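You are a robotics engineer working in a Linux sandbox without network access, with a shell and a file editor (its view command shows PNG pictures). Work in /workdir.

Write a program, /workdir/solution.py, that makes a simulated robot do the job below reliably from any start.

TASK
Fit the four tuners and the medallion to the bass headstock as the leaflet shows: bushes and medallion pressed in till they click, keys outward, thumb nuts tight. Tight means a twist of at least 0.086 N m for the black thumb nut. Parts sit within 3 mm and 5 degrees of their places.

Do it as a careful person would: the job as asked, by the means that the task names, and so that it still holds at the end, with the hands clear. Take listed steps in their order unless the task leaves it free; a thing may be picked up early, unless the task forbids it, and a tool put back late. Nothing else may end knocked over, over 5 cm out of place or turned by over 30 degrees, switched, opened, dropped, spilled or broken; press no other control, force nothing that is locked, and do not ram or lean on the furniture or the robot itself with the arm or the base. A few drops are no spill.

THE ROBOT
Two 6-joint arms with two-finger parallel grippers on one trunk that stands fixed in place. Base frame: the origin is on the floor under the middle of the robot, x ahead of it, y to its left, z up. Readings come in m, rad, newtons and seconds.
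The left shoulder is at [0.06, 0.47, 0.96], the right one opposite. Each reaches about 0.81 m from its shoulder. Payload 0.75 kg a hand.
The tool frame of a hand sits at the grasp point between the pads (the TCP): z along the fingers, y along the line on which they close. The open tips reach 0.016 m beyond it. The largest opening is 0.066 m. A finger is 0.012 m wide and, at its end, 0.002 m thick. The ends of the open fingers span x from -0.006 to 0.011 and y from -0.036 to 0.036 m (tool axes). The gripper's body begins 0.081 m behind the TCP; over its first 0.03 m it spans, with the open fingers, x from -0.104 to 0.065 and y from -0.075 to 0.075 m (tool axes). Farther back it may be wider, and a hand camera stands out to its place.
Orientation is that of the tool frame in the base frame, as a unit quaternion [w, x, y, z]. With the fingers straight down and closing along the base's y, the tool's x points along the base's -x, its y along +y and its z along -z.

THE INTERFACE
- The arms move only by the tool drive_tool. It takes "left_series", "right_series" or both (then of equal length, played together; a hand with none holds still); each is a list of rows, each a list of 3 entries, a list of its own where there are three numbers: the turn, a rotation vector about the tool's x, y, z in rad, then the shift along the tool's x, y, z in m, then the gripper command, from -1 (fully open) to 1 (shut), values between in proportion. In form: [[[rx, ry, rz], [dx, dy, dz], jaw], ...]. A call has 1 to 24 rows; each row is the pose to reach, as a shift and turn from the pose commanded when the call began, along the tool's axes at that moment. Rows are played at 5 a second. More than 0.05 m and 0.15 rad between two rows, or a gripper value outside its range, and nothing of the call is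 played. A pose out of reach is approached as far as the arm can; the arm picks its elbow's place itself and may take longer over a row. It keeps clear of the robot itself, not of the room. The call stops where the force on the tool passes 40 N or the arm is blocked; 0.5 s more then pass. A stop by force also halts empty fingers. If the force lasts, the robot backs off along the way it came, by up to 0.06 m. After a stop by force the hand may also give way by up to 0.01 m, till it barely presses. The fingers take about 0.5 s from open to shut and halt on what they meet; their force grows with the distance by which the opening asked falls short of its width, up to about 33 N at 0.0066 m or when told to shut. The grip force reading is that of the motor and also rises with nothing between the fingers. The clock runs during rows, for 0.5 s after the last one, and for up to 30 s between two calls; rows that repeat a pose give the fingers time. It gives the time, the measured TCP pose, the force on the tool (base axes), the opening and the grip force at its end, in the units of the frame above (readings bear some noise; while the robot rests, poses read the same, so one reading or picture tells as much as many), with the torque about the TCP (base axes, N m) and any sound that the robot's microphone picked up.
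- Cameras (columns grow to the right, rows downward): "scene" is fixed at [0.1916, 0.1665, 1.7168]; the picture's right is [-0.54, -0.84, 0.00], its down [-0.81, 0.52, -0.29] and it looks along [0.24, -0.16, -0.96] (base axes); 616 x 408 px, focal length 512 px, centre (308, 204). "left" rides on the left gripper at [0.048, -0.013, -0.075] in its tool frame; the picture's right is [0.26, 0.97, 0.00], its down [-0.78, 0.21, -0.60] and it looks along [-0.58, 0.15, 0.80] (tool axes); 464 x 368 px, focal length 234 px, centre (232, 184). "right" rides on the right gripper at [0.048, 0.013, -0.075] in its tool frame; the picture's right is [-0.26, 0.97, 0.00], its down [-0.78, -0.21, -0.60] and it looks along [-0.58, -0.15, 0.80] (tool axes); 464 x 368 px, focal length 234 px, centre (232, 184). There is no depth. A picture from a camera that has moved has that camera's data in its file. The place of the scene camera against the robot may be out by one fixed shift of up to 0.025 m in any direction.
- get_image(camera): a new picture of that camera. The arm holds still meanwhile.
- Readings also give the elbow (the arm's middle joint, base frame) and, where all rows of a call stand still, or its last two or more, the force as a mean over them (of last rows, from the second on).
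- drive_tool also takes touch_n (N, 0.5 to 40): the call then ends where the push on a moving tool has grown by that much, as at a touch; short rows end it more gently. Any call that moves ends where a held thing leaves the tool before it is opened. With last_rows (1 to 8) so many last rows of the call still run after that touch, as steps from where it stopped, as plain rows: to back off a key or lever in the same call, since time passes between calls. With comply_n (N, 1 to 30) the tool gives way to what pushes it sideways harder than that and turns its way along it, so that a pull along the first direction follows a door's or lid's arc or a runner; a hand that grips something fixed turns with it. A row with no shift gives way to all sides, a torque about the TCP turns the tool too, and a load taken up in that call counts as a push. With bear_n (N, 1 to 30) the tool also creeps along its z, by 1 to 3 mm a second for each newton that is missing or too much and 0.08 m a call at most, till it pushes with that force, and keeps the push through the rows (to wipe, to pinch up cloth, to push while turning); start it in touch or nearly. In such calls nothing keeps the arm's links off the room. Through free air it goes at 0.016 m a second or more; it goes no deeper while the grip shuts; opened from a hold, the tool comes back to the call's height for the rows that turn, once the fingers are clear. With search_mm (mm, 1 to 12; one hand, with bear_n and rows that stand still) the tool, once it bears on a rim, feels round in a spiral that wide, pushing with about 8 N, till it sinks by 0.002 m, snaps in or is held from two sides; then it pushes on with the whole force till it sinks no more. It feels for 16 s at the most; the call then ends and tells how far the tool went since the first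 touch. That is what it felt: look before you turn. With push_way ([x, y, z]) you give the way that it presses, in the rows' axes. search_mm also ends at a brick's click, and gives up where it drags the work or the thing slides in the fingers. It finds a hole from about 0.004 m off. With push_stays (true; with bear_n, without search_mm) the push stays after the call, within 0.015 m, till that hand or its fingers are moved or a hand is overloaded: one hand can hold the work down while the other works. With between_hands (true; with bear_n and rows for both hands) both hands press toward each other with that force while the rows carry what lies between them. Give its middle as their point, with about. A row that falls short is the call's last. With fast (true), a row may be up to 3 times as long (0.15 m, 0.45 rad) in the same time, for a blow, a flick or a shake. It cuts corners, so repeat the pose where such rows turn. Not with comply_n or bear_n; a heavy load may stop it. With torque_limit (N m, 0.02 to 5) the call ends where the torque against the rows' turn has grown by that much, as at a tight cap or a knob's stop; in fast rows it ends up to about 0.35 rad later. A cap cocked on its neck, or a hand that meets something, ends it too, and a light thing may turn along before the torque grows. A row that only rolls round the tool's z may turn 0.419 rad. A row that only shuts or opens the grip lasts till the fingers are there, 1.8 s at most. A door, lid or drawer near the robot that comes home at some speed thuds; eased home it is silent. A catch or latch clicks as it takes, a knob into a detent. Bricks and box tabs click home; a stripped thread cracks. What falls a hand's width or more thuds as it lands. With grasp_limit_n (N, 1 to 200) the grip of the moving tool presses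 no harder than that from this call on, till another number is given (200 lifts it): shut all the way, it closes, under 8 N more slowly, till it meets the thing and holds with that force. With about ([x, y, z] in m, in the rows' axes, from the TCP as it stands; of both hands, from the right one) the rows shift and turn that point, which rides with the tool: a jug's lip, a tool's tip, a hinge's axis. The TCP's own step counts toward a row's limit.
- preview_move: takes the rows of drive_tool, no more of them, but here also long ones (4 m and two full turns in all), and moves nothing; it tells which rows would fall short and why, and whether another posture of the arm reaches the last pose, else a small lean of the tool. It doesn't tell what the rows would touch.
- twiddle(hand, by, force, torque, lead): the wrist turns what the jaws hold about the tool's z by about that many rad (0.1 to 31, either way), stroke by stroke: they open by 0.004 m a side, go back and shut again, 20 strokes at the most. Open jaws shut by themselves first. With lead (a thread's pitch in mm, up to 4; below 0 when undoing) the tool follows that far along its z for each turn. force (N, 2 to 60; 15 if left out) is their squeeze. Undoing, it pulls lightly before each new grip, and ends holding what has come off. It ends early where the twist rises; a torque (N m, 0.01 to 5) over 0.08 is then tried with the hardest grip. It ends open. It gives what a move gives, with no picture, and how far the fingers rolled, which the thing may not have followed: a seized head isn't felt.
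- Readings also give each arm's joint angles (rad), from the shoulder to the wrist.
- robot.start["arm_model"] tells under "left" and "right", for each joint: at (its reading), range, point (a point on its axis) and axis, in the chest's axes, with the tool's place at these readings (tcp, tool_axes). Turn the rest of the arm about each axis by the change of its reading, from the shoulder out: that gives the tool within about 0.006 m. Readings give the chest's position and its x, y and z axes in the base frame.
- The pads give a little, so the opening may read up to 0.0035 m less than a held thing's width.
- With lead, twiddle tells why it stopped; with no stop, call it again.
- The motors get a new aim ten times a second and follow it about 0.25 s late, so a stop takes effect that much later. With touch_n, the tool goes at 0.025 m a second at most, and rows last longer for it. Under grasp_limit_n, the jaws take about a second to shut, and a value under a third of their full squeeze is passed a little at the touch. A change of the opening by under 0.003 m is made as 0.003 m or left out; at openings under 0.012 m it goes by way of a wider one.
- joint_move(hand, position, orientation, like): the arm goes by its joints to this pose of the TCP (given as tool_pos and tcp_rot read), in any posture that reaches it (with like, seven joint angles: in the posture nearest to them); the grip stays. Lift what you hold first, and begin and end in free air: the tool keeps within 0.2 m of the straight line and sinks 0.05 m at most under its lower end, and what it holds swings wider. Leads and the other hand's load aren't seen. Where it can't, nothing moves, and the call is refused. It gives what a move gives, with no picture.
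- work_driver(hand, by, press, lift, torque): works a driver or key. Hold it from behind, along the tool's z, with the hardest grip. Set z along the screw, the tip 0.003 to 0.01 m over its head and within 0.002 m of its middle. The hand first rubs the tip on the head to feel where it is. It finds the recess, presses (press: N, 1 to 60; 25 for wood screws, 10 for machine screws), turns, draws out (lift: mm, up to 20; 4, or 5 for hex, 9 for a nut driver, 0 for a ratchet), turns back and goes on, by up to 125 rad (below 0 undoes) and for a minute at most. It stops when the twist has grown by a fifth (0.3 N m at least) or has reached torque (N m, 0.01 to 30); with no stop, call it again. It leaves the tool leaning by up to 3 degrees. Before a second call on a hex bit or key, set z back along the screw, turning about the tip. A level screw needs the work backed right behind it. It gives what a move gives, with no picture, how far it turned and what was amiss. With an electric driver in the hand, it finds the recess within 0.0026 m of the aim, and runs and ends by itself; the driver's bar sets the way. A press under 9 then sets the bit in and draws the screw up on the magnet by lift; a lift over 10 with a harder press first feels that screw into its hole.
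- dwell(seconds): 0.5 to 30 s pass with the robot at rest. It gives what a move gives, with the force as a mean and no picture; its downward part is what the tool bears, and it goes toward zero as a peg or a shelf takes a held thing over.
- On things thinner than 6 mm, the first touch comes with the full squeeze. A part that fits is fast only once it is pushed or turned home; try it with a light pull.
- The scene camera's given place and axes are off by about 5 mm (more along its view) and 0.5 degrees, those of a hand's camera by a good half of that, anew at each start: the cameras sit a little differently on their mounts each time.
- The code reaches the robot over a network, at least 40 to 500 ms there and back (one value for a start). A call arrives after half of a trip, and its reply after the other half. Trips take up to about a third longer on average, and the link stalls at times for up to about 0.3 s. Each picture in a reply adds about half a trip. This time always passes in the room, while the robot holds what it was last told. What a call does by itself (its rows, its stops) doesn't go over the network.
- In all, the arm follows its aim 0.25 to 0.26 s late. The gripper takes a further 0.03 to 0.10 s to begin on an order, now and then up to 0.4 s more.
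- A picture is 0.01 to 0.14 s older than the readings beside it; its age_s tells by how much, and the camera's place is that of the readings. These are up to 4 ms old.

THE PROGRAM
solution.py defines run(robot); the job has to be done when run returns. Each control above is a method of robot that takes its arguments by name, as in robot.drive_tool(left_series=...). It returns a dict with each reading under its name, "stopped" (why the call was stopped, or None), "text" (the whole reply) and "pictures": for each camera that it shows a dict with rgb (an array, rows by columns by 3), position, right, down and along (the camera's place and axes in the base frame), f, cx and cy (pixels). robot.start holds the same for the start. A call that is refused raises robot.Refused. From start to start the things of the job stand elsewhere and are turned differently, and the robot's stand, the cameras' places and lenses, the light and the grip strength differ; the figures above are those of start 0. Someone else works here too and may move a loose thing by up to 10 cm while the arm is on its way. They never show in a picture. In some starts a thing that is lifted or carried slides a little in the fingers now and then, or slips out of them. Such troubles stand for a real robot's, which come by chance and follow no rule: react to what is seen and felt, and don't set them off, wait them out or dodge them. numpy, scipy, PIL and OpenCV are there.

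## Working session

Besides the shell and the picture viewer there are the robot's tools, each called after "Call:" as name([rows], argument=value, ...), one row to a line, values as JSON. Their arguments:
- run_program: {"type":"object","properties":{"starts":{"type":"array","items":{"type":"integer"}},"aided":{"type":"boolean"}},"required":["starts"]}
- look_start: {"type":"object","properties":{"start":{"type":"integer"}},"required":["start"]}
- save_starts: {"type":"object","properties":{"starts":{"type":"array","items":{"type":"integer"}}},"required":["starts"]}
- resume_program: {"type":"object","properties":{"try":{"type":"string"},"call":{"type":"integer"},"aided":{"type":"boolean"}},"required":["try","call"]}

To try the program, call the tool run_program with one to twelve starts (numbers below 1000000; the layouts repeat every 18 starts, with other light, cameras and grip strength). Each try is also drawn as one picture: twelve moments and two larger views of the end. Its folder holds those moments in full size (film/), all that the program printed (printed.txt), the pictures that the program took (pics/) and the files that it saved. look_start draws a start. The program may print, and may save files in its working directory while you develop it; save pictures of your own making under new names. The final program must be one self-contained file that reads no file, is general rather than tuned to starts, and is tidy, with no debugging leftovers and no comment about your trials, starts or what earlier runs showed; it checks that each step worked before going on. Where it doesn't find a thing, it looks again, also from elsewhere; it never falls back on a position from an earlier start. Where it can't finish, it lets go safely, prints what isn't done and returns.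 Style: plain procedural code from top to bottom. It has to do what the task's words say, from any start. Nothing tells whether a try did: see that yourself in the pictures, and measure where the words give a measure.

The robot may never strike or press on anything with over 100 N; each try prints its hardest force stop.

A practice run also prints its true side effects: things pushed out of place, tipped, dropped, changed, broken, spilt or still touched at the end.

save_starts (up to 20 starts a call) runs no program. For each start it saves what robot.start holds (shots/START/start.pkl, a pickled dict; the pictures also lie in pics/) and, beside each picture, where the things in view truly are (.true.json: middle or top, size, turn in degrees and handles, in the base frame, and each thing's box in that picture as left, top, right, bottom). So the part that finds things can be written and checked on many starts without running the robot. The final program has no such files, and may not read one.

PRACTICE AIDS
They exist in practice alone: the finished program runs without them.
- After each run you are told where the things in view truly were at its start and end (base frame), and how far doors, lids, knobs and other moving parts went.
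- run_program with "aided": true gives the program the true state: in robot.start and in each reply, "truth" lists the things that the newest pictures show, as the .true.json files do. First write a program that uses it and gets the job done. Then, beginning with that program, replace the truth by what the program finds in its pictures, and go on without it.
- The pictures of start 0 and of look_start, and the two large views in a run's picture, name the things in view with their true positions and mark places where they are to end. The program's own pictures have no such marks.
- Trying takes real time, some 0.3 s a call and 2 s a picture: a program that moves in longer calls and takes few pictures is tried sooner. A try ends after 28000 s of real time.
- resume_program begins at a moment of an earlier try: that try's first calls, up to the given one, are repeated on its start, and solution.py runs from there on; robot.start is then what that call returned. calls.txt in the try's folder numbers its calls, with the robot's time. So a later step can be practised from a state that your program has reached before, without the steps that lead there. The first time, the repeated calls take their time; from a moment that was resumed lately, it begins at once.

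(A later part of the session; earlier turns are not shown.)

```bash
cd /workdir; cat src/d_cal.py src/e_survey.py
```

```text
# ---------------------------------------------------------------- calibration

def calibrate_mount(hand, shots):
    """Finds how the camera sits on the hand from the outline of the fingers."""
    errors = state["errors"][hand]
    errors[6:] = 0
    first = shots[0]
    shape, eye = finger_shape(first["gap"]), mount(hand)
    normals = outline_pixels(first, eye, shape)[1] * 3
    shifts = np.mgrid[-11:12, -10:11, -14:15].reshape(3, -1).T * MM
    pixels = project(first, eye, shape[:, 0] - shifts[:, None])
    light = np.log(first["rgb"] @ BRIGHT + 10)
    contrast = sample(light, pixels + normals) - sample(light, pixels - normals)
    errors[6:9] = shifts[np.clip(contrast, 0, 0.9).sum(1).argmax()]
    doubt = np.repeat([0.005, 0.005], 3)**-2.0
    inside = cv2.erode(np.ones(light.shape, np.uint8), np.ones((5, 5)), borderValue=0)
    for reach in (7, 5, 3, 2, 2):
        matrix, pull, eye = np.diag(doubt), doubt * errors[6:], mount(hand)
        for shot in shots:
            shape = finger_shape(shot["gap"])
            found, pixels, normals = trace(shot, eye, shape, reach, inside)
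            miss, slope = misfit(shot, eye, shape[found, 0], pixels, normals)
            rows = -about(eye[0], shape[found, 0], slope)
            matrix += rows.T * trust(miss) @ rows
            pull += rows.T * trust(miss) @ miss
        errors[6:] -= np.linalg.solve(matrix, pull)


def dark_spots(shot):
    """The centres and radii, in pixels, of round dark spots on a light ground."""
    grey = shot["rgb"][..., :2].mean(2)
    ground = cv2.morphologyEx(grey, cv2.MORPH_CLOSE, np.ones((41, 41), np.uint8))
    spots = []
    for level in (0.62, 0.72, 0.52, 0.8):
        for contour in cv2.findContours((grey < level * ground).astype(np.uint8), cv2.RETR_LIST, cv2.CHAIN_APPROX_NONE)[0]:
            if 18 <= len(contour) <= 160 and cv2.contourArea(contour, True) < 0:
                (x, y), (narrow, wide), _ = cv2.fitEllipse(contour)
                is_round = narrow > 0.5 * wide and abs(cv2.contourArea(contour) / (np.pi * narrow * wide / 4) - 1) < 0.04
                if is_round and all(np.hypot(x - a, y - b) > r for a, b, r in spots):
                    spots.append((x, y, wide / 2))
    return np.array(spots).reshape(-1, 3)


def spot_head(shot):
    """Finds the headstock by the pattern of its four holes: gives its pose and the holes' pixels, or None."""
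    spots, eye = dark_spots(shot), camera(shot)
    flat = (on_level(shot, spots[:, :2], eye[0][2] - 1) - eye[0])[:, :2] @ [1, 1j]
    pattern = HOLES @ [1, 1j] * MM
    best, best_cost = None, np.inf
    for i, j in np.argwhere(~np.eye(len(spots), dtype=bool)):
        factor, middle = (flat[i] - flat[j]) / (pattern[1] - pattern[2]), (flat[i] + flat[j]) / 2
        drop = 1 / abs(factor)
        gaps = abs((middle + factor * pattern)[:, None] - flat) * drop
        if gaps.min(1).max() > 7 * MM:
            continue
        pose = pose_at(eye[0] + drop * np.array([middle.real, middle.imag, -1]), rot_z(np.angle(factor)))
        holes = spots[gaps.argmin(1)]
        depths = (np.array([spot_on(pose, *hole) for hole in HOLES]) - eye[0]) @ eye[1][:, 2]
        if abs(holes[:, 2] * depths / shot["f"] / MM / HOLE_RADIUS - 1.03).max() > 0.3:
            continue
        probes = np.array([[spot_on(pose, x, y) for x in range(-12, 13, 4)] for y in (0, -100, 100)])
        face, neck, beyond = np.median(sample(shot["rgb"], project(shot, eye, probes)), 1)
        cost = gaps.min(1).max() / MM + (norm(neck - face) - norm(beyond - face)) / 10
        if cost < best_cost:
            best, best_cost = (pose, holes[:, :2]), cost
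    return best


def adjust(shots):
    """Fits the joints' errors and the headstock's pose to all that the shots show of the headstock."""
    doubt = np.r_[np.tile([1, 1, 1, 3, 3, 3], 2) * DEG, 1, 1, 1, 1]**-2.0
    slack_doubt = (np.repeat([0.05, 0.15], 3) * DEG)**-2.0
    for _ in range(4):
        matrix = np.diag(doubt)
        pull = doubt * np.r_[state["errors"]["left"][:6], state["errors"]["right"][:6], np.zeros(4)]
        own_fits = []
        for shot in shots:
            marks, pixels, normals = shot["marks"]
            points = spot_on(state["head"]) + marks @ state["head"][:3, :3].T
            place, _, jacobian = shot_chain(shot)
            miss, slope = misfit(shot, camera(shot), points, pixels, normals)
            weights = trust(miss)
            own = -about(place, points, slope) @ jacobian
            rows = np.c_[own * (shot["hand"] == "left"), own * (shot["hand"] == "right"),
                         about(spot_on(state["head"]), points, slope)[:, [0, 1, 2, 5]]]
            own_matrix = own.T * weights @ own + np.diag(slack_doubt)
            link = own.T * weights @ rows
            own_step = np.linalg.solve(own_matrix, own.T * weights @ miss + slack_doubt * shot["slack"])
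            own_link = np.linalg.solve(own_matrix, link)
            matrix += rows.T * weights @ rows - link.T @ own_link
            pull += rows.T * weights @ miss - link.T @ own_step
            own_fits.append((own_step, own_link))
            shot["miss"] = miss
        step = -np.linalg.solve(matrix, pull)
        state["errors"]["left"][:6] += step[:6]
        state["errors"]["right"][:6] += step[6:12]
        state["head"] = moved(state["head"], np.r_[step[12:15], 0, 0, step[15]])
        for shot, (own_step, own_link) in zip(shots, own_fits):
            shot["slack"] -= own_step + own_link @ step


def match_holes(shot):
    """Pairs the holes, where they are expected but for a common shift, with dark spots."""
    spots, eye = dark_spots(shot), camera(shot)
    places = np.array([spot_on(state["head"], *hole) for hole in HOLES])
    expected = project(shot, eye, places)
    radii = HOLE_RADIUS * MM * shot["f"] / ((places - eye[0]) @ eye[1][:, 2])
    shifts = spots[:, :2] - expected[:, None]
    alike = (abs(spots[:, 2] / radii[:, None] - 1.03) < 0.3) & (norm(shifts) < 50)
    pairings = [np.argwhere(alike & (norm(shifts - shift) < 0.8 * radii[:, None])) for shift in shifts[alike]]
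    pairs = max(pairings, key=len, default=np.zeros((0, 2), int))
    return pairs[:, 0], spots[pairs[:, 1], :2]


def mark_holes(shot):
    """Notes where a shot shows the headstock's holes; tells whether it does."""
    sighting = spot_head(shot)
    if sighting and norm(spot_on(sighting[0]) - spot_on(state.setdefault("head", sighting[0]))) < 0.08:
        pose, pixels = sighting
        holes = np.arange(4)[::1 if abs(wrap(turn_of(pose) - turn_of(state["head"]))) < np.pi / 2 else -1]
    elif "head" in state:
        holes, pixels = match_holes(shot)
    else:
        return False
    marks = np.c_[HOLES * MM, np.zeros(4)][holes]
    shot["marks"] = (np.repeat(marks, 2, 0), np.repeat(pixels, 2, 0), np.tile(np.eye(2), (len(holes), 1)))
    return len(holes) >= 3


def calibrate_arms(shots):
    for reach in (8, 4, 2, 2):
        for shot in shots:
            found, pixels, normals = trace(shot, camera(shot), posed(BARE_HEAD, state["head"]), reach, clear_view(shot))
            shot["marks"] = (BARE_HEAD[found, 0], pixels, normals)
        adjust(shots)


# ---------------------------------------------------------------- looking round

def reaching(hand, place, least=0.0, point=np.zeros(3), reach=EASY_REACH):
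    """The working attitude with the least lean that brings a point of the tool to a place."""
    for lean in np.arange(least, 50 * DEG, DEG):
        axes = flipped(hand, place, lean)
        if norm(wrist_of(hand, place - axes @ point, axes)) <= reach:
            break
    return axes


def in_view(hand, distance, column=0.0):
    """The point of the tool frame that the camera shows just beyond the fingertips, at a distance."""
    offset, view = mount(hand)
    return offset + view @ [column, -0.37, 0.93] * distance


def look_at(hand, target, distance, lean=25 * DEG, turn=0.0, column=0.0):
    """Takes a shot in which target lies just beyond the fingertips."""
    call_in(hand)
    point = in_view(hand, distance, column)
    for extra in np.arange(0, 40 * DEG, DEG):
        axes = flipped(hand, target, lean + extra) @ rot_z(SIDE[hand] * turn)
        place = target - axes @ point
        axes = flipped(hand, place, lean + extra) @ rot_z(SIDE[hand] * turn)
        if norm(wrist_of(hand, target - axes @ point, axes)) <= REACH:
            break
    swing(hand, target - axes @ point, axes, gap=FULL_GAP)
    return take(hand)


def park(hand):
    """Moves a hand up and aside, out of the other's way."""
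    place = SHOULDER[hand] + [0.34, -0.14 * SIDE[hand], 0.02]
    swing(hand, place, flipped(hand, place, 10 * DEG))
    state["at work"] = None


def call_in(hand):
    """Makes room for a hand."""
    if state["at work"] not in (None, hand):
        park(state["at work"])
    state["at work"] = hand


SEARCH_PLACES = np.array([(x, y, 0.99) for x in (0.48, 0.43, 0.52, 0.35) for y in (0.12, 0.17, 0.07, 0.24, 0.0, -0.08)])
HEAD_VIEWS = [(0.23, 22, 0, 0), (0.2, 40, 0, 0), (0.19, 25, 0, 0.4), (0.19, 25, 0, -0.4), (0.19, 10, 60, 0),
              (0.17, 0, 0, 0), (0.15, 28, 0, 0), (0.15, 12, 0, 0)]


def first_view(hand):
    """A shot that shows the headstock's holes, or None."""
    call_in(hand)
    for attempt, place in enumerate(SEARCH_PLACES):
        if "head" in state:
            shot = look_at(hand, spot_on(state["head"]), 0.24 - 0.02 * (attempt % 4), 27 * DEG, 0, 0.2 * np.sin(attempt))
        else:
            swing(hand, place, reaching(hand, place, 28 * DEG, reach=REACH))
            shot = take(hand)
        calibrate_mount(hand, [shot])
        if mark_holes(shot):
            return shot
    return None


def find_headstock():
    """Finds the headstock and calibrates both arms on it."""
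    shots = []
    for hand in HANDS:
        own = [first_view(hand)]
        if own[0] is None:
            raise RuntimeError("the headstock is not to be seen")
        shots += own
        for distance, lean, turn, column in HEAD_VIEWS:
            adjust(shots)
            own.append(look_at(hand, spot_on(state["head"]), distance, lean * DEG, turn * DEG, column))
            if mark_holes(own[-1]):
                shots.append(own[-1])
        set_gap(hand, 22 * MM)
        calibrate_mount(hand, own[::-1] + [take(hand)])
        set_gap(hand, FULL_GAP)
    adjust(shots)
    state["head"] = max(state["head"], state["head"] @ pose_at(np.zeros(3), rot_z(np.pi)),
                        key=lambda pose: sum(agreement(shot, posed(BARE_HEAD, pose)) for shot in shots))
    calibrate_arms(shots)
    dbg('CAL', P6(state["head"], pose_at([0.533, 0.063, 0.784])), np.array([np.median(abs(s['miss'])) for s in shots]), state['errors']['left'][:6] / DEG, state['errors']['right'][:6] / DEG)


def agreement(shot, shape):
    """The share of a placed shape's points in view at which the shot shows an edge."""
    eye, free = camera(shot), clear_view(shot)
    found, pixels, normals = trace(shot, eye, shape, 3, free)
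    hits = np.sum(abs(misfit(shot, eye, shape[found, 0], pixels, normals)[0]) < 1)
    in_view = sample(free, project(shot, eye, shape[None, :, 0]), cv2.INTER_NEAREST).sum()
    return hits / max(in_view, 0.4 * len(shape))


def edge_directions(image):
    """How clearly each pixel lies on an edge, as a complex number at twice the angle of the edge's normal."""
    slope = (cv2.Sobel(image, -1, 1, 0) + 1j * cv2.Sobel(image, -1, 0, 1)) / 8
    return np.sum(slope**2, 2) / (np.sum(abs(slope)**2, 2) + 60)


def sweep(shot, shape, centre, radius, turns=(0.0,), count=1):
    """The poses near centre, and at its height, at which a shape best matches a shot's edges, with their scores."""
    eye = camera(shot)
    pitch = max(0.5 * MM, 0.8 * norm(centre - eye[0]) / shot["f"])
    size = norm(shape[:, 0, :2]).max()
    half = int((radius + size) / pitch) + 6
    grid = centre + np.dstack([*np.meshgrid(*[np.arange(-half, half + 1)] * 2), np.zeros((2 * half + 1,) * 2)]) * pitch
    pixels = project(shot, eye, grid)
    edges = edge_directions(sample(shot["rgb"], pixels, cv2.INTER_CUBIC))
    edges *= cv2.erode(sample(clear_view(shot), pixels, cv2.INTER_NEAREST), np.ones((3, 3)))
    best, best_turn = np.full(edges.shape, -1.0), np.zeros(edges.shape)
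    for turn in turns:
        model = posed(shape, pose_at(centre, rot_z(turn)))
        cells = ((on_level(shot, project(shot, eye, model[:, 0]), centre[2]) - centre)[:, :2] / pitch).round().astype(int)
        span = abs(cells).max()
        stencil = np.zeros((2 * span + 1,) * 2, np.complex64)
        np.add.at(stencil, (cells[:, 1] + span, cells[:, 0] + span), (model[:, 1, :2] @ [1, 1j])**2 / len(model))
        score = cv2.filter2D(edges.real, -1, stencil.real) + cv2.filter2D(edges.imag, -1, stencil.imag)
        best_turn[score > best] = turn
        best = np.maximum(best, score)
    best[norm(grid - centre) > radius] = -1
    found = []
    for _ in range(count):
        cell = np.unravel_index(best.argmax(), best.shape)
        found.append((pose_at(grid[cell], rot_z(best_turn[cell])), best[cell]))
        best[norm(grid - grid[cell]) < min(size, 0.02)] = -1
    return found


RESTING = np.r_[3 * MM, 3 * MM, 0.03 * MM, 0.05 * DEG, 0.05 * DEG, 5 * DEG]


def refine(shots, shape, pose, doubt=RESTING, reaches=(3, 2, 1.5)):
    """Fits a thing's pose to its edges in some shots, starting from a pose that is about right."""
    change, doubt = np.zeros(6), np.array(doubt)**-2.0
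    views = [(shot, camera(shot), shot.get("free", clear_view(shot))) for shot in shots]
    for reach in reaches:
        matrix, pull, model = np.diag(doubt), doubt * change, posed(shape, moved(pose, change))
        for shot, eye, free in views:
            found, pixels, normals = trace(shot, eye, model, reach, free)
            miss, slope = misfit(shot, eye, model[found, 0], pixels, normals)
            rows = about(spot_on(pose) + change[:3], model[found, 0], slope)
            matrix += rows.T * trust(miss) @ rows
            pull += rows.T * trust(miss) @ miss
        change -= np.linalg.solve(matrix, pull)
    return moved(pose, change)
```

```bash
cd /workdir; cat src/f_skill.py src/g_bush.py
```

```text
# ---------------------------------------------------------------- finding the parts
# A round part's pose is that of the middle of its top. Heights are in mm over the headstock's face.

TOPS = {"bush": -20, "nut": -7.5, "post": 8, "medallion": -22.5, "plate": -42.2}
LENGTHS = {"bush": 13.7, "nut": 19, "post": 49, "medallion": 10.5}
SHAPES = {"bush": np.r_[ring(7.0, DARK), ring(8.3, BRIGHT)],
          "nut": np.r_[ring(2.65, DARK, count=20), ring(8.2, ANY)],
          "post": np.r_[ring(5.05, ANY, count=20), ring(10.9, BRIGHT, count=37)],
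          "medallion": np.r_[ring(7.8, DARK), ring(9.4, BRIGHT)],
          "plate": PLATE}
STUDS = HOLES + np.sign(HOLES[:, :1]) * [0, STUD_OFFSET]
SEATS = {"bush": [(*hole, 2.9) for hole in HOLES[[2, 0, 3, 1]]],
         "plate": [(*hole, 1.8) for hole in HOLES],
         "nut": [(*stud, 22) for stud in STUDS[[0, 2, 1, 3]]],
         "post": [(*hole, 11.5) for hole in HOLES[[2, 0, 3, 1]]],
         "medallion": [(*MEDALLION_HOLE, 3.8)]}
ALL_TURNS = np.arange(0, 360, 3) * DEG
BENCH_VIEWS = [(x, y) for y in range(-280, 300, 105) for x in (-170, -70, 30) if x < 0 or y > 100]
FIXED = np.r_[MM, MM, 0.1 * MM, 0.01 * DEG, 0.01 * DEG, 0.2 * DEG]
AFLOAT = np.r_[3 * MM, 3 * MM, 2 * MM, 0.05 * DEG, 0.05 * DEG, 5 * DEG]
HELD = np.r_[2 * MM, 2 * MM, 1 * MM, 2 * DEG, 2 * DEG, 3 * DEG]


def level(height):
    """The z of a height over the headstock's face."""
    return state["head"][2, 3] + height * MM


def has_colours(kind, shot, pose):
    """Whether the rings round a pose are coloured like the top of such a part."""
    points = np.array([posed(ring(radius, ANY), pose)[:, 0] for radius in (1.2, 5.5, 7.6, 10.5, 13)])
    colours = np.median(sample(shot["rgb"], project(shot, camera(shot), points)), 1) + 1
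    core, face, rim, edge, ground = np.log(colours @ BRIGHT)
    blue = np.log(colours[:, 2] / colours[:, 0])
    enamelled = blue[1] > 0.2 and blue[1] > blue[0] + 0.2 and core > face
    return {"bush": rim > max(face, edge) + 0.05 and not enamelled,
            "nut": face > core + 0.35 and abs(blue[1]) < 0.35,
            "post": min(core, rim) > ground + 0.05,
            "medallion": enamelled,
            "plate": True}[kind]


def find_all(kind, shot, centre, radius):
    """The loose parts of a kind that a shot shows round a place, each with how well it fits."""
    shape, finds = SHAPES[kind], []
    for pose, score in sweep(shot, shape, centre, radius, ALL_TURNS if kind == "plate" else (0.0,), 8):
        pose = refine([shot], shape, pose)
        fit = agreement(shot, posed(shape, pose))
        on_head = (abs(spot_on(np.linalg.inv(state["head"]) @ pose)[:2]) < [45 * MM, 95 * MM]).all()
        if fit > (0.68 if kind == "plate" else 0.58) and score > 0.45 and has_colours(kind, shot, pose) and not on_head:
            finds.append((fit + score, pose))
    return finds


def survey(wanted, start):
    """Looks the bench over, from a place outward, till it has seen the wanted number of each kind of part."""
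    finds = {kind: [] for kind in wanted}
    for shift, distance in ((0, 0.22), (50, 0.2)):
        targets = [spot_on(state["head"], x + shift / 2, y + shift, -30) for x, y in BENCH_VIEWS]
        for target in sorted(targets, key=lambda target: (target[1] * start[1] < 0, norm(target - start))):
            shot = look_at(HANDS[int(target[1] < 0)], target, distance)
            for kind in wanted:
                finds[kind] += find_all(kind, shot, np.r_[camera(shot)[0][:2], level(TOPS[kind])], 0.7 * distance)
                parts = state["loose"][kind] = []
                for _, pose in sorted(finds[kind], key=lambda find: -find[0]):
                    if all(norm(spot_on(pose) - spot_on(other)) > 0.015 for other in parts):
                        parts.append(pose)
            if all(len(state["loose"][kind]) >= count for kind, count in wanted.items()):
                for kind in wanted: dbg('SURVEY', kind, [P6(p, state["head"])[:2].round().tolist() for p in state["loose"][kind]])
                return


def lean_for(hand, place):
    return np.arccos(-reaching(hand, place, 18 * DEG, TIP)[2, 2])


def next_part(kind, seat):
    """Picks a loose part for a seat and takes a close look at it; gives the hand for it and its pose."""
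    count = len(SEATS[kind]) - SEATS[kind].index(seat)
    start = spot_on(state["head"])
    for _ in range(5):
        if len(state["loose"][kind]) < count:
            survey({kind: count}, start)
        if not state["loose"][kind]:
            break
        state["loose"][kind].sort(key=lambda pose: norm(spot_on(pose) - SHOULDER["left"]))
        pose = state["loose"][kind].pop(0)
        start = spot_on(pose)
        hand = min(HANDS[:1] if kind == "plate" else HANDS,
                   key=lambda hand: max(lean_for(hand, start), lean_for(hand, spot_on(state["head"], *seat))))
        shot = look_at(hand, spot_on(pose, 20), 0.17) if kind == "plate" else look_at(hand, start, 0.15)
        finds = find_all(kind, shot, start, 0.02)
        if finds:
            return hand, max(finds, key=lambda find: find[0])[1]
        dbg('GONE', kind, start)
    raise RuntimeError(f"no loose {kind} is to be seen")


# ---------------------------------------------------------------- handling

TIP = np.array([3.5, 0, 15.8]) * MM
HEEL = np.array([-0.5, 0, 15.8]) * MM
CRUISE = 34
GRIP_DEPTHS = {"bush": 4.5, "nut": 7, "post": 7.5, "medallion": 3.5}
RIMS = {"bush": 0, "nut": STUD_HEIGHT, "post": 2.9, "medallion": 0}
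DEPTHS = {"bush": 3.5, "nut": 4.2, "post": 15, "medallion": 3.8}
PROUD = {"bush": 2, "nut": 4.8, "post": 0, "medallion": 1.5}


def tool_pose(hand):
    return pose_at(*tool(hand))


def rise(hand, point=HEEL, pace=0.02):
    """Takes a point of the tool straight up, over all that stands about."""
    here = where(hand, point)
    if here[2] < level(CRUISE - 4):
        slide(hand, point, np.r_[here[:2], level(CRUISE)], pace=pace)


def travel(hand, point, place, axes, **options):
    """Takes a point of the tool to a place, up and over all that stands about."""
    change = inverse(hand, place - axes @ point, axes) - true_joints(hand)
    if norm((place - where(hand, point))[:2]) > 0.02 or abs(change).max() > 0.7:
        rise(hand, point)
        swing(hand, np.r_[place[:2], max(place[2], level(CRUISE))] - axes @ point, axes, **options)
    slide(hand, point, place, axes, 0.016, **options)


def sight(shot, shape, pose, radius, turns=(0.0,), doubt=RESTING, least=0.5):
    """Finds a thing in a shot, near a pose; gives its pose or None."""
    finds = [refine([shot], shape, find, doubt)
             for find, _ in sweep(shot, shape, spot_on(pose), radius, turn_of(pose) + np.array(turns), 2)]
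    scores = [agreement(shot, posed(shape, find)) for find in finds]
    dbg('sight', P6(finds[np.argmax(scores)], pose), round(max(scores), 2))
    return finds[np.argmax(scores)] if max(scores) > least else None


def feel_down(hand, point, place, depth, turn=lambda: 0.0, patience=20):
    """Pecks lightly round a place with a point of the tool till it sinks below it by depth; gives how far it sank."""
    offset, lowest, misses, stalls = np.zeros(3), -np.inf, 0, 0
    miss = place - where(hand, point)
    while miss[2] < depth and misses < patience and stalls < 6:
        if miss[2] > lowest + 0.5 * MM:
            lowest, stalls = miss[2], 0
        elif miss[2] > 2 * MM:
            stalls += 1
        else:
            misses += 1
            offset = rot_z(2.4 * misses)[:, 0] * 0.35 * MM * np.sqrt(max(misses - 3, 0))
        nudge(hand, point, np.r_[(miss + offset)[:2], -2.5 * MM], turn())
        miss = place - where(hand, point)
        show('peck', hand, point, place)
    return miss[2]


def shut(hand):
    state["taken at"] = where(hand, TIP), tool(hand)[1]
    set_gap(hand, 0, grasp_limit_n=200)


def check_hold(hand, shot, kind, held):
    """Measures how a thing sits in the fingers."""
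    if shot["gap"] < 2 * MM:
        raise RuntimeError(f"the {kind} is not in the fingers")
    pose = refine([shot], SHAPES[kind], tool_pose(hand) @ held, HELD if kind == "plate" else RESTING, (8, 5, 3, 2, 1.5))
    dbg('hold', P6(pose, tool_pose(hand) @ held), round(agreement(shot, posed(SHAPES[kind], pose)), 2), 'tilt', round(tilt_of(pose) / DEG, 1), 'gap', shot['gap'], truth(kind, spot_on(pose)))
    return np.linalg.inv(tool_pose(hand)) @ pose


def fetch(kind, seat):
    """Takes a round part by its sides and draws it straight up; gives the hand and the part's pose in the tool frame."""
    hand, pose = next_part(kind, seat)
    lean = max(lean_for(hand, spot_on(pose)), lean_for(hand, spot_on(state["head"], *seat) + UP * 5 * MM))
    axes = flipped(hand, spot_on(pose), lean)
    dbg('FETCH', kind, hand, 'lean', round(lean / DEG))
    travel(hand, TIP, spot_on(pose, z=12), axes, gap=0.034)
    pose = sight(take(hand), SHAPES[kind], pose, 0.008)
    if pose is None:
        raise RuntimeError(f"the {kind} has been moved")
    goal = spot_on(pose, z=-GRIP_DEPTHS[kind])
    slide(hand, TIP, goal, axes, 0.008)
    settle(hand, TIP, goal, 0.6 * MM, 0.7 * MM)
    show('at', hand, TIP, goal)
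    shut(hand)
    held = check_hold(hand, take(hand), kind, np.linalg.inv(tool_pose(hand)) @ pose)
    rise(hand, spot_on(held, z=-LENGTHS[kind]), 0.008)
    show('held', hand, TIP, goal)
    return hand, held


def head_in(shot):
    """The headstock's pose as a shot shows it."""
    head = refine([shot], np.concatenate([HEAD_OUTLINE, *state["marks"].values()]), state["head"], FIXED)
    dbg('head', P6(head, state["head"]))
    return head


def insert(hand, kind, held, seat):
    """Lowers a held round part past the rim of its seat, and lets go."""
    rim, depth = RIMS[kind], DEPTHS[kind] * MM
    place = spot_on(state["head"], *seat[:2], rim)
    for attempt in range(5):
        for first in [True] * (kind == "post") + [False]:
            lean = np.arccos(-held[2, 2])
            travel(hand, spot_on(held, z=-LENGTHS[kind]), place + UP * 4 * MM, flipped(hand, place, lean))
            shot = take(hand)
            held = check_hold(hand, shot, kind, held)
            if first:
                held = check_swing(hand, held)
        place = spot_on(head_in(shot), *seat[:2], rim)
        if feel_down(hand, spot_on(held, z=-LENGTHS[kind]), place, depth, patience=12 + 4 * attempt) > 0.55 * depth:
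            peek(hand, kind, place)
            set_gap(hand, shot["gap"] + 8 * MM)
            return rise(hand)
    raise RuntimeError(f"the {kind} does not go in")




# ---------------------------------------------------------------- the bushes and the medallion

def press_home(kind, seat, clicks):
    """Presses the fingertips on a part, harder and harder, till one more click than clicks has been heard."""
    hand, gap = state["at work"], {"bush": 11.5 * MM, "medallion": 0}[kind]
    for attempt in range(6):
        if state["clicks"] > clicks:
            return
        top = spot_on(head_in(look_at(hand, spot_on(state["head"], *seat), 0.135)), *seat) + UP * 2 * MM
        travel(hand, HEEL, top + UP * 5 * MM, flipped(hand, top, lean_for(hand, top)), gap=gap)
        settle(hand, HEEL, top + UP * 0.9 * MM, 0.35 * MM, 0.7 * MM, 12)
        show('over', hand, HEEL, top)
        q = true_joints(hand)
        for force in (1, 6, 12, 18, 22, 25, 28)[:5 + attempt]:
            stopped = play(hand, [steer(hand, q, np.eye(6)[1], -UP * force)] * 4)
            show('press %d' % force, hand, HEEL, top)
            if stopped or state["clicks"] > clicks:
                break
        slide(hand, HEEL, top + UP * 6 * MM)
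        rise(hand)
        peek(hand, kind, top)
    if state["clicks"] == clicks:
        raise RuntimeError(f"the {kind} does not click")
```

```bash
cd /workdir; cat src/h_plate.py src/i_nut.py src/j_post.py src/m_job.py src/z_dev.py
```

```text
# ---------------------------------------------------------------- the plates

EYE = (0, STUD_OFFSET, -1.8)
STUD_TOP = (0, STUD_OFFSET, STUD_HEIGHT - 1.8)


def plate_pose(seat, head):
    """Where a plate belongs: with its key outward."""
    return head @ pose_at(np.array(seat) * MM, rot_z(np.pi * (seat[0] < 0)))


def plate_grip(along, heading, lean, side=0.0):
    """The tool's pose on a plate, with the fingertips either side of the worm or its shaft."""
    tip_over = rot([side, 0, 0])
    axes = tip_over @ attitude(heading, lean, np.pi)
    return pose_at((WORM + tip_over @ [along - 2 * np.cos(heading), 0, -4.5]) * MM - axes @ HEEL, axes)


def strain(hand, pose):
    """How near a pose of the tool comes to the arm's limits: over 0 it is too near."""
    q = inverse(hand, spot_on(pose), pose[:3, :3])
    stretch = norm(wrist_of(hand, spot_on(pose), pose[:3, :3]))
    return max((stretch - 0.58) * 6, abs(q[5]) - 2.8, abs(q[3]) - 2.2, 0.3 - q[4], q[4] - 1.95)


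def grasp_plate(hand, pose, grip):
    """Takes hold of a plate and raises it a little; gives its pose in the tool frame."""
    goal = pose @ grip
    travel(hand, HEEL, spot_on(goal, *HEEL / MM) + UP * 0.022, goal[:3, :3], gap=0.02)
    pose = sight(take(hand), PLATE, pose, 0.008, np.arange(-6, 7, 3) * DEG)
    if pose is None:
        raise RuntimeError("the plate has been moved")
    goal = pose @ grip
    slide(hand, HEEL, spot_on(goal, *HEEL / MM) + UP * MM, goal[:3, :3], 0.008)
    settle(hand, HEEL, spot_on(goal, *HEEL / MM), 1 * MM, 0.6 * MM)
    show('at', hand, HEEL, spot_on(goal, *HEEL / MM))
    shut(hand)
    held = np.linalg.inv(tool_pose(hand)) @ pose
    slide(hand, HEEL, where(hand, HEEL) + UP * 0.007)
    return check_hold(hand, take(hand), "plate", held)


def restage(hand, pose, final_grip):
    """Lays a plate down where one has lain, turned so that it can be taken with final_grip."""
    plans = []
    for spot in state["free spots"]:
        room = min([norm(spot - spot_on(other, 20)) - 0.09 for other in state["loose"]["plate"]]
                   + [norm((spot - spot_on(state["head"]))[:2]) - 0.15, 0])
        for heading in (0, np.pi):
            for lean in np.arange(0, 31, 10) * DEG:
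                grip = plate_grip(26, heading, lean)
                for turn in np.arange(0, 360, 10) * DEG:
                    stage = pose_at(spot - rot_z(turn) @ [0.02, 0, 0], rot_z(turn))
                    worst = max(strain(hand, pose @ grip), strain(hand, stage @ grip), strain(hand, stage @ final_grip))
                    rolls = [inverse(hand, spot_on(goal), goal[:3, :3])[5] for goal in (pose @ grip, stage @ grip)]
                    cost = max(worst, -0.1) * 20 + abs(rolls[0] - rolls[1]) * 0.3 + lean * 3 - room * 200
                    plans.append((cost, grip, stage))
    cost, grip, stage = min(plans, key=lambda plan: plan[0])
    dbg('restage', round(cost, 2), P6(stage, state["head"]))
    held = grasp_plate(hand, pose, grip)
    if norm(spot_on(np.linalg.inv(state["head"]) @ pose)[:2]) < 0.13:
        slide(hand, HEEL, where(hand, HEEL) + pose[:3, 0] * 0.025)
    goal = stage @ np.linalg.inv(held)
    travel(hand, spot_on(held), spot_on(stage) + UP * 3 * MM, goal[:3, :3])
    feel_down(hand, spot_on(held), spot_on(stage), -1 * MM, patience=2)
    set_gap(hand, 0.02)
    slide(hand, HEEL, where(hand, HEEL) + UP * 0.025)
    return stage


def final_plate_grip(hand, seat):
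    sense = np.sign(seat[0])
    grips = [plate_grip(0, np.pi * (sense < 0), lean * DEG, -sense * max(lean - 30, 0) * DEG) for lean in range(18, 42)]
    return next((grip for grip in grips if strain(hand, plate_pose(seat, state["head"]) @ grip) < -0.02), grips[-1])


def lay_plate(hand, seat, held):
    """Threads a held plate onto its stud, lowers it round its bush and lets go."""
    goal = plate_pose(seat, state["head"])
    for attempt in range(6):
        travel(hand, spot_on(held, *EYE), spot_on(goal, *STUD_TOP) + UP * (3 if attempt else 6) * MM,
               (goal @ np.linalg.inv(held))[:3, :3])
        shot = take(hand)
        held, goal = check_hold(hand, shot, "plate", held), plate_pose(seat, head_in(shot))
        if attempt and feel_down(hand, spot_on(held, *EYE), spot_on(goal, *STUD_TOP), 3.5 * MM) > 2.5 * MM:
            break
    else:
        raise RuntimeError("the plate does not go onto its stud")
    held = check_hold(hand, take(hand), "plate", held)
    feel_down(hand, spot_on(held, z=-1.8), spot_on(goal, z=2), 3 * MM,
              lambda: wrap(turn_of(goal) - turn_of(tool_pose(hand) @ held)), 8)
    peek(hand, 'plate', spot_on(goal, 23))
    set_gap(hand, 0.015)
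    rise(hand)


def put_plate(kind, seat):
    hand, pose = next_part(kind, seat)
    grip = final_plate_grip(hand, seat)
    state["free spots"].append(spot_on(pose, 20))
    dbg('FETCH plate', P6(pose, state["head"]), round(strain(hand, pose @ grip), 2))
    if strain(hand, pose @ grip) > 0 or norm((spot_on(pose) - spot_on(state["head"]))[:2]) < 0.115:
        pose = restage(hand, pose, grip)
    lay_plate(hand, seat, grasp_plate(hand, pose, grip))
    shot = look_at(hand, spot_on(plate_pose(seat, state["head"]), 15), 0.14)
    goal = plate_pose(seat, head_in(shot))
    pose = sight(shot, PLATE, goal, 0.004, np.arange(-6, 7, 3) * DEG)
    dbg('placed', truth('plate', spot_on(goal, 23)))
    if pose is None or norm(spot_on(pose) - spot_on(goal)) > 2 * MM:
        raise RuntimeError("the plate is not at its place")


# ---------------------------------------------------------------- the thumb nuts

PAD = np.array([3.3, 0, 13]) * MM
ROLL_LIMIT = 2.75
ROLL_STIFFNESS = 8.0
THREAD = 37.0
TWIST = 0.21


def stroke(hand, angle):
    """Rolls the hand about the line from the wrist to the pads; tells whether the twist stopped it."""
    centre, axes = where(hand, PAD), tool(hand)[1]
    line_of_roll = (PAD + UP * HAND_LENGTH) / norm(PAD + UP * HAND_LENGTH)
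    frames = [axes @ rot(line_of_roll * part) for part in np.linspace(0, angle, int(angle / 0.135) + 2)]
    aims = [steer(hand, inverse(hand, centre - frame @ PAD, frame), 0, -2 * UP) for frame in frames]
    return play(hand, aims, torque_limit=0.025 + 0.12 * np.arccos(-axes[2, 2]))


def regrip(hand, place, roll, squeeze, heading=0.0):
    """Opens the fingers, rolls the hand and shuts them again on the nut, as upright as the reach allows."""
    set_gap(hand, 0.034)
    play(hand, [np.r_[aim(hand)[:5], roll]])
    lean = np.arccos(-reaching(hand, place, 8 * DEG, PAD, 0.585)[2, 2])
    slide(hand, PAD, place, attitude(bearing(hand, place) + heading, lean, roll))
    settle(hand, PAD, place, 0.7 * MM, 1 * MM)
    if set_gap(hand, 0, grasp_limit_n=squeeze) < 12 * MM:
        raise RuntimeError("the nut is not on its stud")
    show('regrip lean %.0f' % (lean / DEG), hand, PAD, place)


def is_tight(hand, place):
    """Twists a nut about its own axis in small steps; tells whether it stands firm against that."""
    regrip(hand, place, 0.0, 200, 0.3)
    centre, axes = where(hand, PAD), tool(hand)[1]
    firm = 0
    for _ in range(28):
        turned = rotvec(axes @ tool(hand)[1].T)[2]
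        frame = rot_z(-turned - TWIST / ROLL_STIFFNESS * (1.15 if firm else 1.5)) @ axes
        q = inverse(hand, centre - frame @ PAD, frame)
        if play(hand, [steer(hand, q, (q - true_joints(hand)) * np.eye(6)[0])] * 2):
            return False
        twist = (q[5] - true_joints(hand)[5]) * ROLL_STIFFNESS
        dbg('twist %.2f %.2f %.3f' % (twist, -reading(hand, 'ft_torque')[2], turned))
        firm = firm + 1 if twist > 0.75 * TWIST else 0
        if firm == 2:
            return True
    return False


def screw_down(seat):
    """Turns a nut down to its seat, stroke by stroke, till it is tight.

    The first stroke starts with both pads level, so that the nut meets its thread straight.
    """
    top = spot_on(state["head"], *seat)
    hand = min(HANDS, key=lambda hand: norm(top - SHOULDER[hand]))
    top = spot_on(head_in(look_at(hand, top, 0.135)), *seat)
    travel(hand, PAD, top + UP * 3 * MM, flipped(hand, top, lean_for(hand, top)), gap=0.034)
    turned = 0.0
    for _ in range(20):
        angle = np.clip(THREAD - turned, 1.25, 2 * ROLL_LIMIT) if turned else ROLL_LIMIT + 0.25
        roll = -angle / 2 if turned else -0.25
        place = top - UP * (0.7 + 4.8 * min(turned / THREAD, 1)) * MM
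        regrip(hand, place, roll, 14)
        stopped = stroke(hand, angle)
        turned += true_joints(hand)[5] - roll
        show('turned %.1f' % turned, hand, PAD, place); peek(hand, 'nut', place)
        if (turned > THREAD - 0.3 or stopped and turned > THREAD / 2) and is_tight(hand, place):
            set_gap(hand, 0.034)
            peek(hand, 'nut', place)
            return rise(hand)
    raise RuntimeError("the nut does not get tight")




# ---------------------------------------------------------------- the string posts

def post_profile(ray, outward):
    """The outline of an upright post, seen along a ray, as far as the fingers leave it free."""
    ahead = ray * [1, 1, 0] / norm(ray[:2])
    across = np.cross(ahead, UP) * np.sign(np.cross(ahead, UP) @ outward)
    edges = [(1, 10.8, z) for z in range(9)] + [(side, 6.6, z) for side in (1, -1) for z in np.r_[18:33, 43:49:0.5]]
    sides = [[(side * radius * across - z * UP) * MM, side * across, UP, ANY] for side, radius, z in edges]
    foot, gear = ring(6.3, ANY, z=-49), ring(10.8, ANY)
    return np.r_[sides, foot[foot[:, 1] @ ahead < 0], gear[(gear[:, 1] @ ahead > 0) & (gear[:, 1] @ across > 0)]]


def check_swing(hand, held):
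    """Measures, with the other hand's camera, how far a post has swung between the pads; gives its pose in them."""
    other, top = HANDS[hand == "left"], where(hand, spot_on(held))
    heading = np.arctan2(*tool(hand)[1][1::-1, 2])
    outward, axes = rot_z(heading)[:, 0], attitude(heading + SIDE[hand] * np.pi / 2, 62 * DEG, np.pi)
    swing(other, top - UP * 0.02 - axes @ in_view(other, 0.19), axes, gap=FULL_GAP)
    guesses = np.mgrid[-3:3.1:0.4, -3:3.1:1.5, -25:25:0.4].reshape(3, -1).T
    shifts = guesses[:, :2] @ [outward, UP] * MM
    turns = Rotation.from_rotvec(guesses[:, 2:] * np.cross(outward, UP) * DEG).as_matrix()
    scores = 0
    for height in (26, 17, 8):
        slide(hand, spot_on(held), top + UP * height * MM)
        shot, here = take(other), where(hand, spot_on(held))
        eye, edges = camera(shot), edge_directions(shot["rgb"])
        shape = post_profile(here - eye[0], outward)
        pixels, onward = (project(shot, eye, here + shifts[:, None] + points @ turns.transpose(0, 2, 1))
                          for points in (shape[:, 0], shape[:, 0] + shape[:, 2] * 1e-4))
        along = np.exp(-2j * np.angle((onward - pixels) @ [1, 1j]))
        scores -= np.mean((sample(edges.real, pixels) + 1j * sample(edges.imag, pixels)) * along, 1).real
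        LOG[-1]['post'] = (here, outward)
    dbg('swing', guesses[scores.argmax()], round(scores.max() / 3, 2), truth('post', here))
    return pose_at(spot_on(held), tool(hand)[1].T @ turns[scores.argmax()])


# ---------------------------------------------------------------- the job

def is_placed(kind, seat):
    """Looks whether a round part sits at its seat."""
    shot = look_at(state["at work"], spot_on(state["head"], *seat), 0.135)
    place = spot_on(head_in(shot), *seat) + UP * PROUD[kind] * MM
    pose = sight(shot, SHAPES[kind], pose_at(place), 2 * MM, least=0.4)
    dbg('placed', pose is not None and has_colours(kind, shot, pose), truth(kind, place))
    return pose is not None and norm(spot_on(pose) - place) < 2.5 * MM


def put_round(kind, seat):
    hand, held = fetch(kind, seat)
    insert(hand, kind, held, seat)
    if not is_placed(kind, seat):
        raise RuntimeError(f"the {kind} is not at its place")


def let_go():
    """Frees the working hand; what it holds goes back to where it was taken."""
    hand = state["at work"]
    if hand is None:
        return
    if state["taken at"] and state["gap"][hand] == 0 and reading(hand, "finger_gap") > 2 * MM:
        place, axes = state["taken at"]
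        slide(hand, TIP, np.r_[where(hand, TIP)[:2], level(CRUISE + 50)])
        travel(hand, TIP, np.r_[place[:2], level(CRUISE + 50)], axes)
        slide(hand, TIP, place, axes)
    state["taken at"] = None
    set_gap(hand, max(state["gap"][hand], reading(hand, "finger_gap") + 8 * MM))
    rise(hand)


def persist(step, *arguments):
    """Does a step, and does it again after a mishap."""
    for tries_left in range(4, -1, -1):
        try:
            return step(*arguments)
        except RuntimeError as mishap:
            dbg('MISHAP', mishap)
            if not tries_left:
                raise
            let_go()


def fit(kind, seat):
    clicks = state["clicks"]
    persist(put_plate if kind == "plate" else put_round, kind, seat)
    state["taken at"] = None
    if kind in ("bush", "medallion"):
        persist(press_home, kind, seat, clicks)
    if kind == "nut":
        persist(screw_down, seat)
    if kind != "plate":
        state["marks"][seat[:2]] = posed(SHAPES[kind], pose_at(np.array(seat) * MM))


import pickle, sys
np.set_printoptions(precision=2, suppress=True, linewidth=200)
LOG = []
class Counted:
    def __init__(s, robot): s.robot = robot; s.n = 0; s.truth = None; s.Refused = robot.Refused
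    def __getattr__(s, name):
        def call(**k):
            r = getattr(s.robot, name)(**k); s.n += 1
            if name == 'get_image': s.truth = r.get('truth'); s.raw = r['pictures'][k['camera']]['rgb']
            return r
        return call
def begin(robot):
    state.update(robot=Counted(robot), reading=robot.start, told={}, gap={h: FULL_GAP for h in HANDS}, errors={h: np.zeros(12) for h in HANDS}, clicks=0, drift={h: np.zeros(6) for h in HANDS}, loose={k: [] for k in SEATS}, marks={tuple(h): ring(HOLE_RADIUS, DARK, h) for h in HOLES}); state.update({'at work': None, 'taken at': None, 'free spots': []})
_take = take
TAG = ['']
def take(hand):
    s = _take(hand); r = state['robot']
    LOG.append({**s, 'rgb': np.array(r.raw, np.uint8), 'n': r.n, 'truth': r.truth, 'tag': TAG[0]})
    return s
MOVES = []
_play = play
def play(hand, aims, gap=None, **o):
    q0 = true_joints(hand); a0 = aim(hand); r = _play(hand, aims, gap, **o)
    MOVES.append(dict(hand=hand, n=state['robot'].n, q0=q0, a0=a0, a=aim(hand), q=true_joints(hand), rows=len(aims), F=reading(hand, 'wrist_force'), T=reading(hand, 'ft_torque'), t=state['reading']['time'], tag=TAG[0]))
    if r: dbg('STOP', r)
    if state['reading'].get('heard'): dbg('HEARD', state['reading']['heard'])
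    return r
def keep(): return {k: v for k, v in state.items() if k not in ('robot', 'reading', 'shots')}
def save(): pickle.dump((keep(), LOG), open('log.pkl', 'wb')); pickle.dump(MOVES, open('moves.pkl', 'wb'))
def checkpoint(name):
    state['reading'] = state['robot'].dwell(seconds=0.5)
    pickle.dump(keep(), open(f'ck_{state["robot"].n}.pkl', 'wb')); dbg('CHECKPOINT', name)
def restore(robot, run, n):
    begin(robot); state.update(pickle.load(open(f'/workdir/runs/{run}/ck_{n}.pkl', 'rb'))); state['robot'].n = n; fix()
def fix():
    H = state.get('head')
    if H is not None and H.ndim == 1: state['head'] = pose_at(H[:3], rot_z(H[3]))
def P6(p, ref=np.eye(4)):
    p = np.linalg.inv(ref) @ p; return np.r_[spot_on(p) / MM, rotvec(p[:3, :3]) / DEG].round(1)
def load(run):
    import glob
    a = run.split(':'); st, L = pickle.load(open(sorted(glob.glob(f'/workdir/runs/{int(a[0]):03d}_*' + ('t' + a[1] if a[1:] else '')))[0] + '/log.pkl', 'rb'))
    state.clear(); state["drift"] = {h: np.zeros(6) for h in HANDS}; state.update(st); fix()
    for s in L: s['raw'] = s['rgb']; s['rgb'] = cv2.GaussianBlur(s['rgb'].astype(np.float32), (0, 0), 0.7)
    return L
def show(t, h, point=None, ref=None):
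    p = where(h, TIP if point is None else point); A = rot_z(bearing(h, p)); r = state['reading']
    dbg(t, ((p - ref) @ A * 1e3).round(1), 'F', (reading(h, 'wrist_force') @ A).round().astype(int), 'gap', reading(h, 'finger_gap'))
def extra():
    return ' | '.join(l for l in state['reading']['text'].split('\n') if not l.startswith(('time', 'left_', 'right_', 'chest', 'left joints', 'right joints', 'stops so far')))
def truth(name, near):
    T = [t for t in state['robot'].truth or [] if name in t['name']]
    if not T: return ''
    t = min(T, key=lambda t: norm(t['centre'] - near[:3])); return f"truth {t['centre']} tilt {t['tilt']} yaw {t['yaw']}"
def peek(h, name, near):
    if state['robot'].truth is not None: take(h); dbg('peek', truth(name, near))
def dbg(*a):
    if 'robot' not in state: return print(*a)
    with open('dbg.txt', 'a') as f: print(state['robot'].n, '%.0fs' % state['reading']['time'], *a, file=f)
def observer(h='right'):
    p = np.array([0.47, -0.06, 0.87]) if h == 'right' else np.array([0.44, 0.17, 0.86])
    R = attitude(bearing(h, p) + SIDE[h] * -0.6, 22 * DEG, 0); swing(h, p + [-0.05, 0.08 * SIDE[h], 0.1], R); swing(h, p, R)
```

```bash
cd /workdir; ls runs | tail -12; for s in 0 1 3 4 5 6 7 8; do echo "== $s"; grep -E "CAL|MISHAP|STOP|GONE|GAVE|DONE|HEARD|restage" runs/037_start$s/dbg.txt | grep -v "torque grew" | grep -v "HEARD \['snap'\]" | grep -v "HEARD snap"| tr -s ' ' | cut -c1-220; done
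```

```text
033_start2
034_start2
035_start2
036_start2
037_start0
037_start1
037_start3
037_start4
037_start5
037_start6
037_start7
037_start8
== 0
47 58s CAL [-1.1 -0.6 -0.6 0. 0. -0.6] [0.2 0.15 0.14 0.13 0.13 0.15 0.11 0.17 0.17 0.32 0.29 0.18 0.23 0.22 0.16 0.16 0.16] [-1.8 -0.07 0.83 4.56 -2.15 -0.5 ] [-0.54 0.1 -0.39 0.95 1.58 2.78]
326 444s restage -1.99 [ -87.4 224.7 -42.2 -0. -0. -159.4]
== 1
47 60s CAL [2.2 9.1 3. 0. 0. 1. ] [0.43 0.4 0.28 0.32 0.15 0.2 0.23 0.16 0.17 0.14 0.14 0.1 0.11 0.13 0.19 0.22 0.21] [ 2.14 -1.08 1.1 -2.6 0.94 -3.98] [ 0.06 0.01 -1.06 2.64 -1.08 -1.48]
360 491s STOP stopped in row 4 (left hand): the force on the tool passed its limit at 40 N (the readings are from after the stop); the commanded pose is now the measured one
411 565s restage -1.99 [ -77.9 239. -42.2 -0. -0. -161. ]
414 572s MISHAP the plate has been moved
432 610s restage -1.99 [ -77.9 239. -42.2 -0. -0. -161. ]
549 793s GONE nut [ 0.37 -0.06 0.78]
878 1372s STOP stopped in row 9 (left hand): the held thing left the tool; the commanded pose is now the measured one
890 1388s STOP stopped in row 9 (left hand): the held thing left the tool; the commanded pose is now the measured one
969 1532s STOP stopped in row 2 (left hand): the held thing left the tool; the commanded pose is now the measured one
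1241 1949s HEARD pop
1254 1962s GONE post [ 0.45 -0.11 0.8 ]
== 3
47 75s CAL [ 1.9 -1.3 3.7 0. 0. -0.1] [0.16 0.14 0.12 0.14 0.12 0.1 0.17 0.15 0.19 0.17 0.21 0.23 0.22 0.24 0.27 0.29 0.33] [ 0.54 -0.23 -0.38 -1.9 0.02 -1.44] [-0.36 -0.09 0.03 0.32 0.01 1.6 ]
160 342s STOP stopped in row 3 (left hand): the force on the tool passed its limit at 40 N (the readings are from after the stop); the commanded pose is now the measured one
481 950s restage -1.96 [ -46.8 234.3 -42.2 -0. -0. -149.9]
679 1398s MISHAP no loose plate is to be seen
740 1552s MISHAP no loose plate is to be seen
801 1707s MISHAP no loose plate is to be seen
862 1860s MISHAP no loose plate is to be seen
923 2015s MISHAP no loose plate is to be seen
923 2015s GAVE UP no loose plate is to be seen
== 4
47 61s CAL [ 1.3 -1.6 0.3 0. 0. -0.7] [0.16 0.13 0.13 0.13 0.12 0.13 0.12 0.15 0.14 0.15 0.12 0.13 0.12 0.13 0.18 0.19 0.17] [-2.34 0.15 0.2 5.58 -2.1 -1.15] [ 0.04 0.4 -0.66 -0.8 0.89 -1.44]
271 392s restage -1.99 [ -41.6 254.1 -42.2 -0. -0. -139.3]
962 1594s STOP stopped in row 6 (left hand): the arm was blocked (hand on the other arm); the commanded pose is now the measured one
962 1594s MISHAP stopped in row 6 (left hand): the arm was blocked (hand on the other arm); the commanded pose is now the measured one
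1057 1746s STOP stopped in row 10 (right hand): the force on the tool passed its limit at 40 N (the readings are from after the stop); the commanded pose is now the measured one
1057 1746s MISHAP stopped in row 10 (right hand): the force on the tool passed its limit at 40 N (the readings are from after the stop); the commanded pose is now the measured one
1206 1947s DONE
== 5
47 64s CAL [ 4.5 -12.5 1.1 0. 0. -0.9] [0.18 0.15 0.12 0.12 0.19 0.12 0.17 0.18 0.18 0.11 0.13 0.11 0.1 0.12 0.14 0.21 0.21] [ 0.15 0.15 -0.58 -3.69 -2.42 -6.55] [-0.26 0.06 0.18 -3.25 1.61 1.63]
222 331s STOP stopped in row 5 (left hand): the held thing left the tool; the commanded pose is now the measured one
222 331s MISHAP stopped in row 5 (left hand): the held thing left the tool; the commanded pose is now the measured one
272 410s restage -1.98 [-135.7 265.6 -42.2 -0. -0. -179.1]
322 490s restage -1.97 [ -4.9 273.4 -42.2 -0. -0. -169.1]
1004 1692s STOP stopped in row 10 (left hand): the held thing left the tool; the commanded pose is now the measured one
1004 1692s MISHAP stopped in row 10 (left hand): the held thing left the tool; the commanded pose is now the measured one
== 6
47 56s CAL [ 4. -4.5 5.5 0. 0. -1. ] [0.17 0.11 0.13 0.12 0.12 0.13 0.13 0.16 0.2 0.28 0.23 0.18 0.16 0.16 0.15 0.15 0.11] [-1.7 -0.56 -0.04 2.67 -2.4 -1.24] [-2.14 -0.86 -0.02 4.28 2.09 1.18]
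94 159s STOP stopped in row 3 (left hand): the held thing left the tool; the commanded pose is now the measured one
94 159s MISHAP stopped in row 3 (left hand): the held thing left the tool; the commanded pose is now the measured one
291 383s MISHAP the bush does not go in
488 612s MISHAP the bush does not go in
688 843s MISHAP the bush does not go in
889 1075s MISHAP the bush does not go in
889 1075s GAVE UP the bush does not go in
== 7
47 62s CAL [ 4.1 -2.1 -1.2 0. 0. -0.2] [0.15 0.15 0.14 0.13 0.2 0.15 0.17 0.21 0.19 0.16 0.15 0.15 0.13 0.1 0.12 0.16 0.12] [ 0.55 0.21 0.18 -1.74 -1.82 1.8 ] [ 0.04 0.24 0.19 -1.16 -1.05 -0.71]
293 418s restage -1.82 [-71.2 244.8 -42.2 0. 0. 130.2]
432 632s MISHAP the nut is not at its place
620 866s MISHAP the nut does not go in
813 1110s MISHAP the nut does not go in
1007 1355s MISHAP the nut does not go in
1201 1600s MISHAP the nut does not go in
1201 1600s GAVE UP the nut does not go in
== 8
47 58s CAL [-3.6 3.7 -0.5 0. 0. 0.4] [0.3 0.21 0.17 0.22 0.13 0.16 0.17 0.14 0.14 0.14 0.16 0.12 0.11 0.12 0.15 0.16 0.14] [-0.15 -0.05 0.36 1.65 1.15 0.71] [ 1.04 -0.03 0.23 -1.41 -1.06 -1.66]
289 403s restage -1.98 [ -41.3 270.8 -42.2 -0. -0. -150.4]
345 486s restage -1.93 [ 71.3 277.6 -42.2 -0. -0. -170.4]
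454 638s MISHAP the nut is not at its place
647 864s MISHAP the nut does not go in
840 1096s MISHAP the nut does not go in
1034 1330s MISHAP the nut does not go in
1228 1562s MISHAP the nut does not go in
1228 1562s GAVE UP the nut does not go in
```

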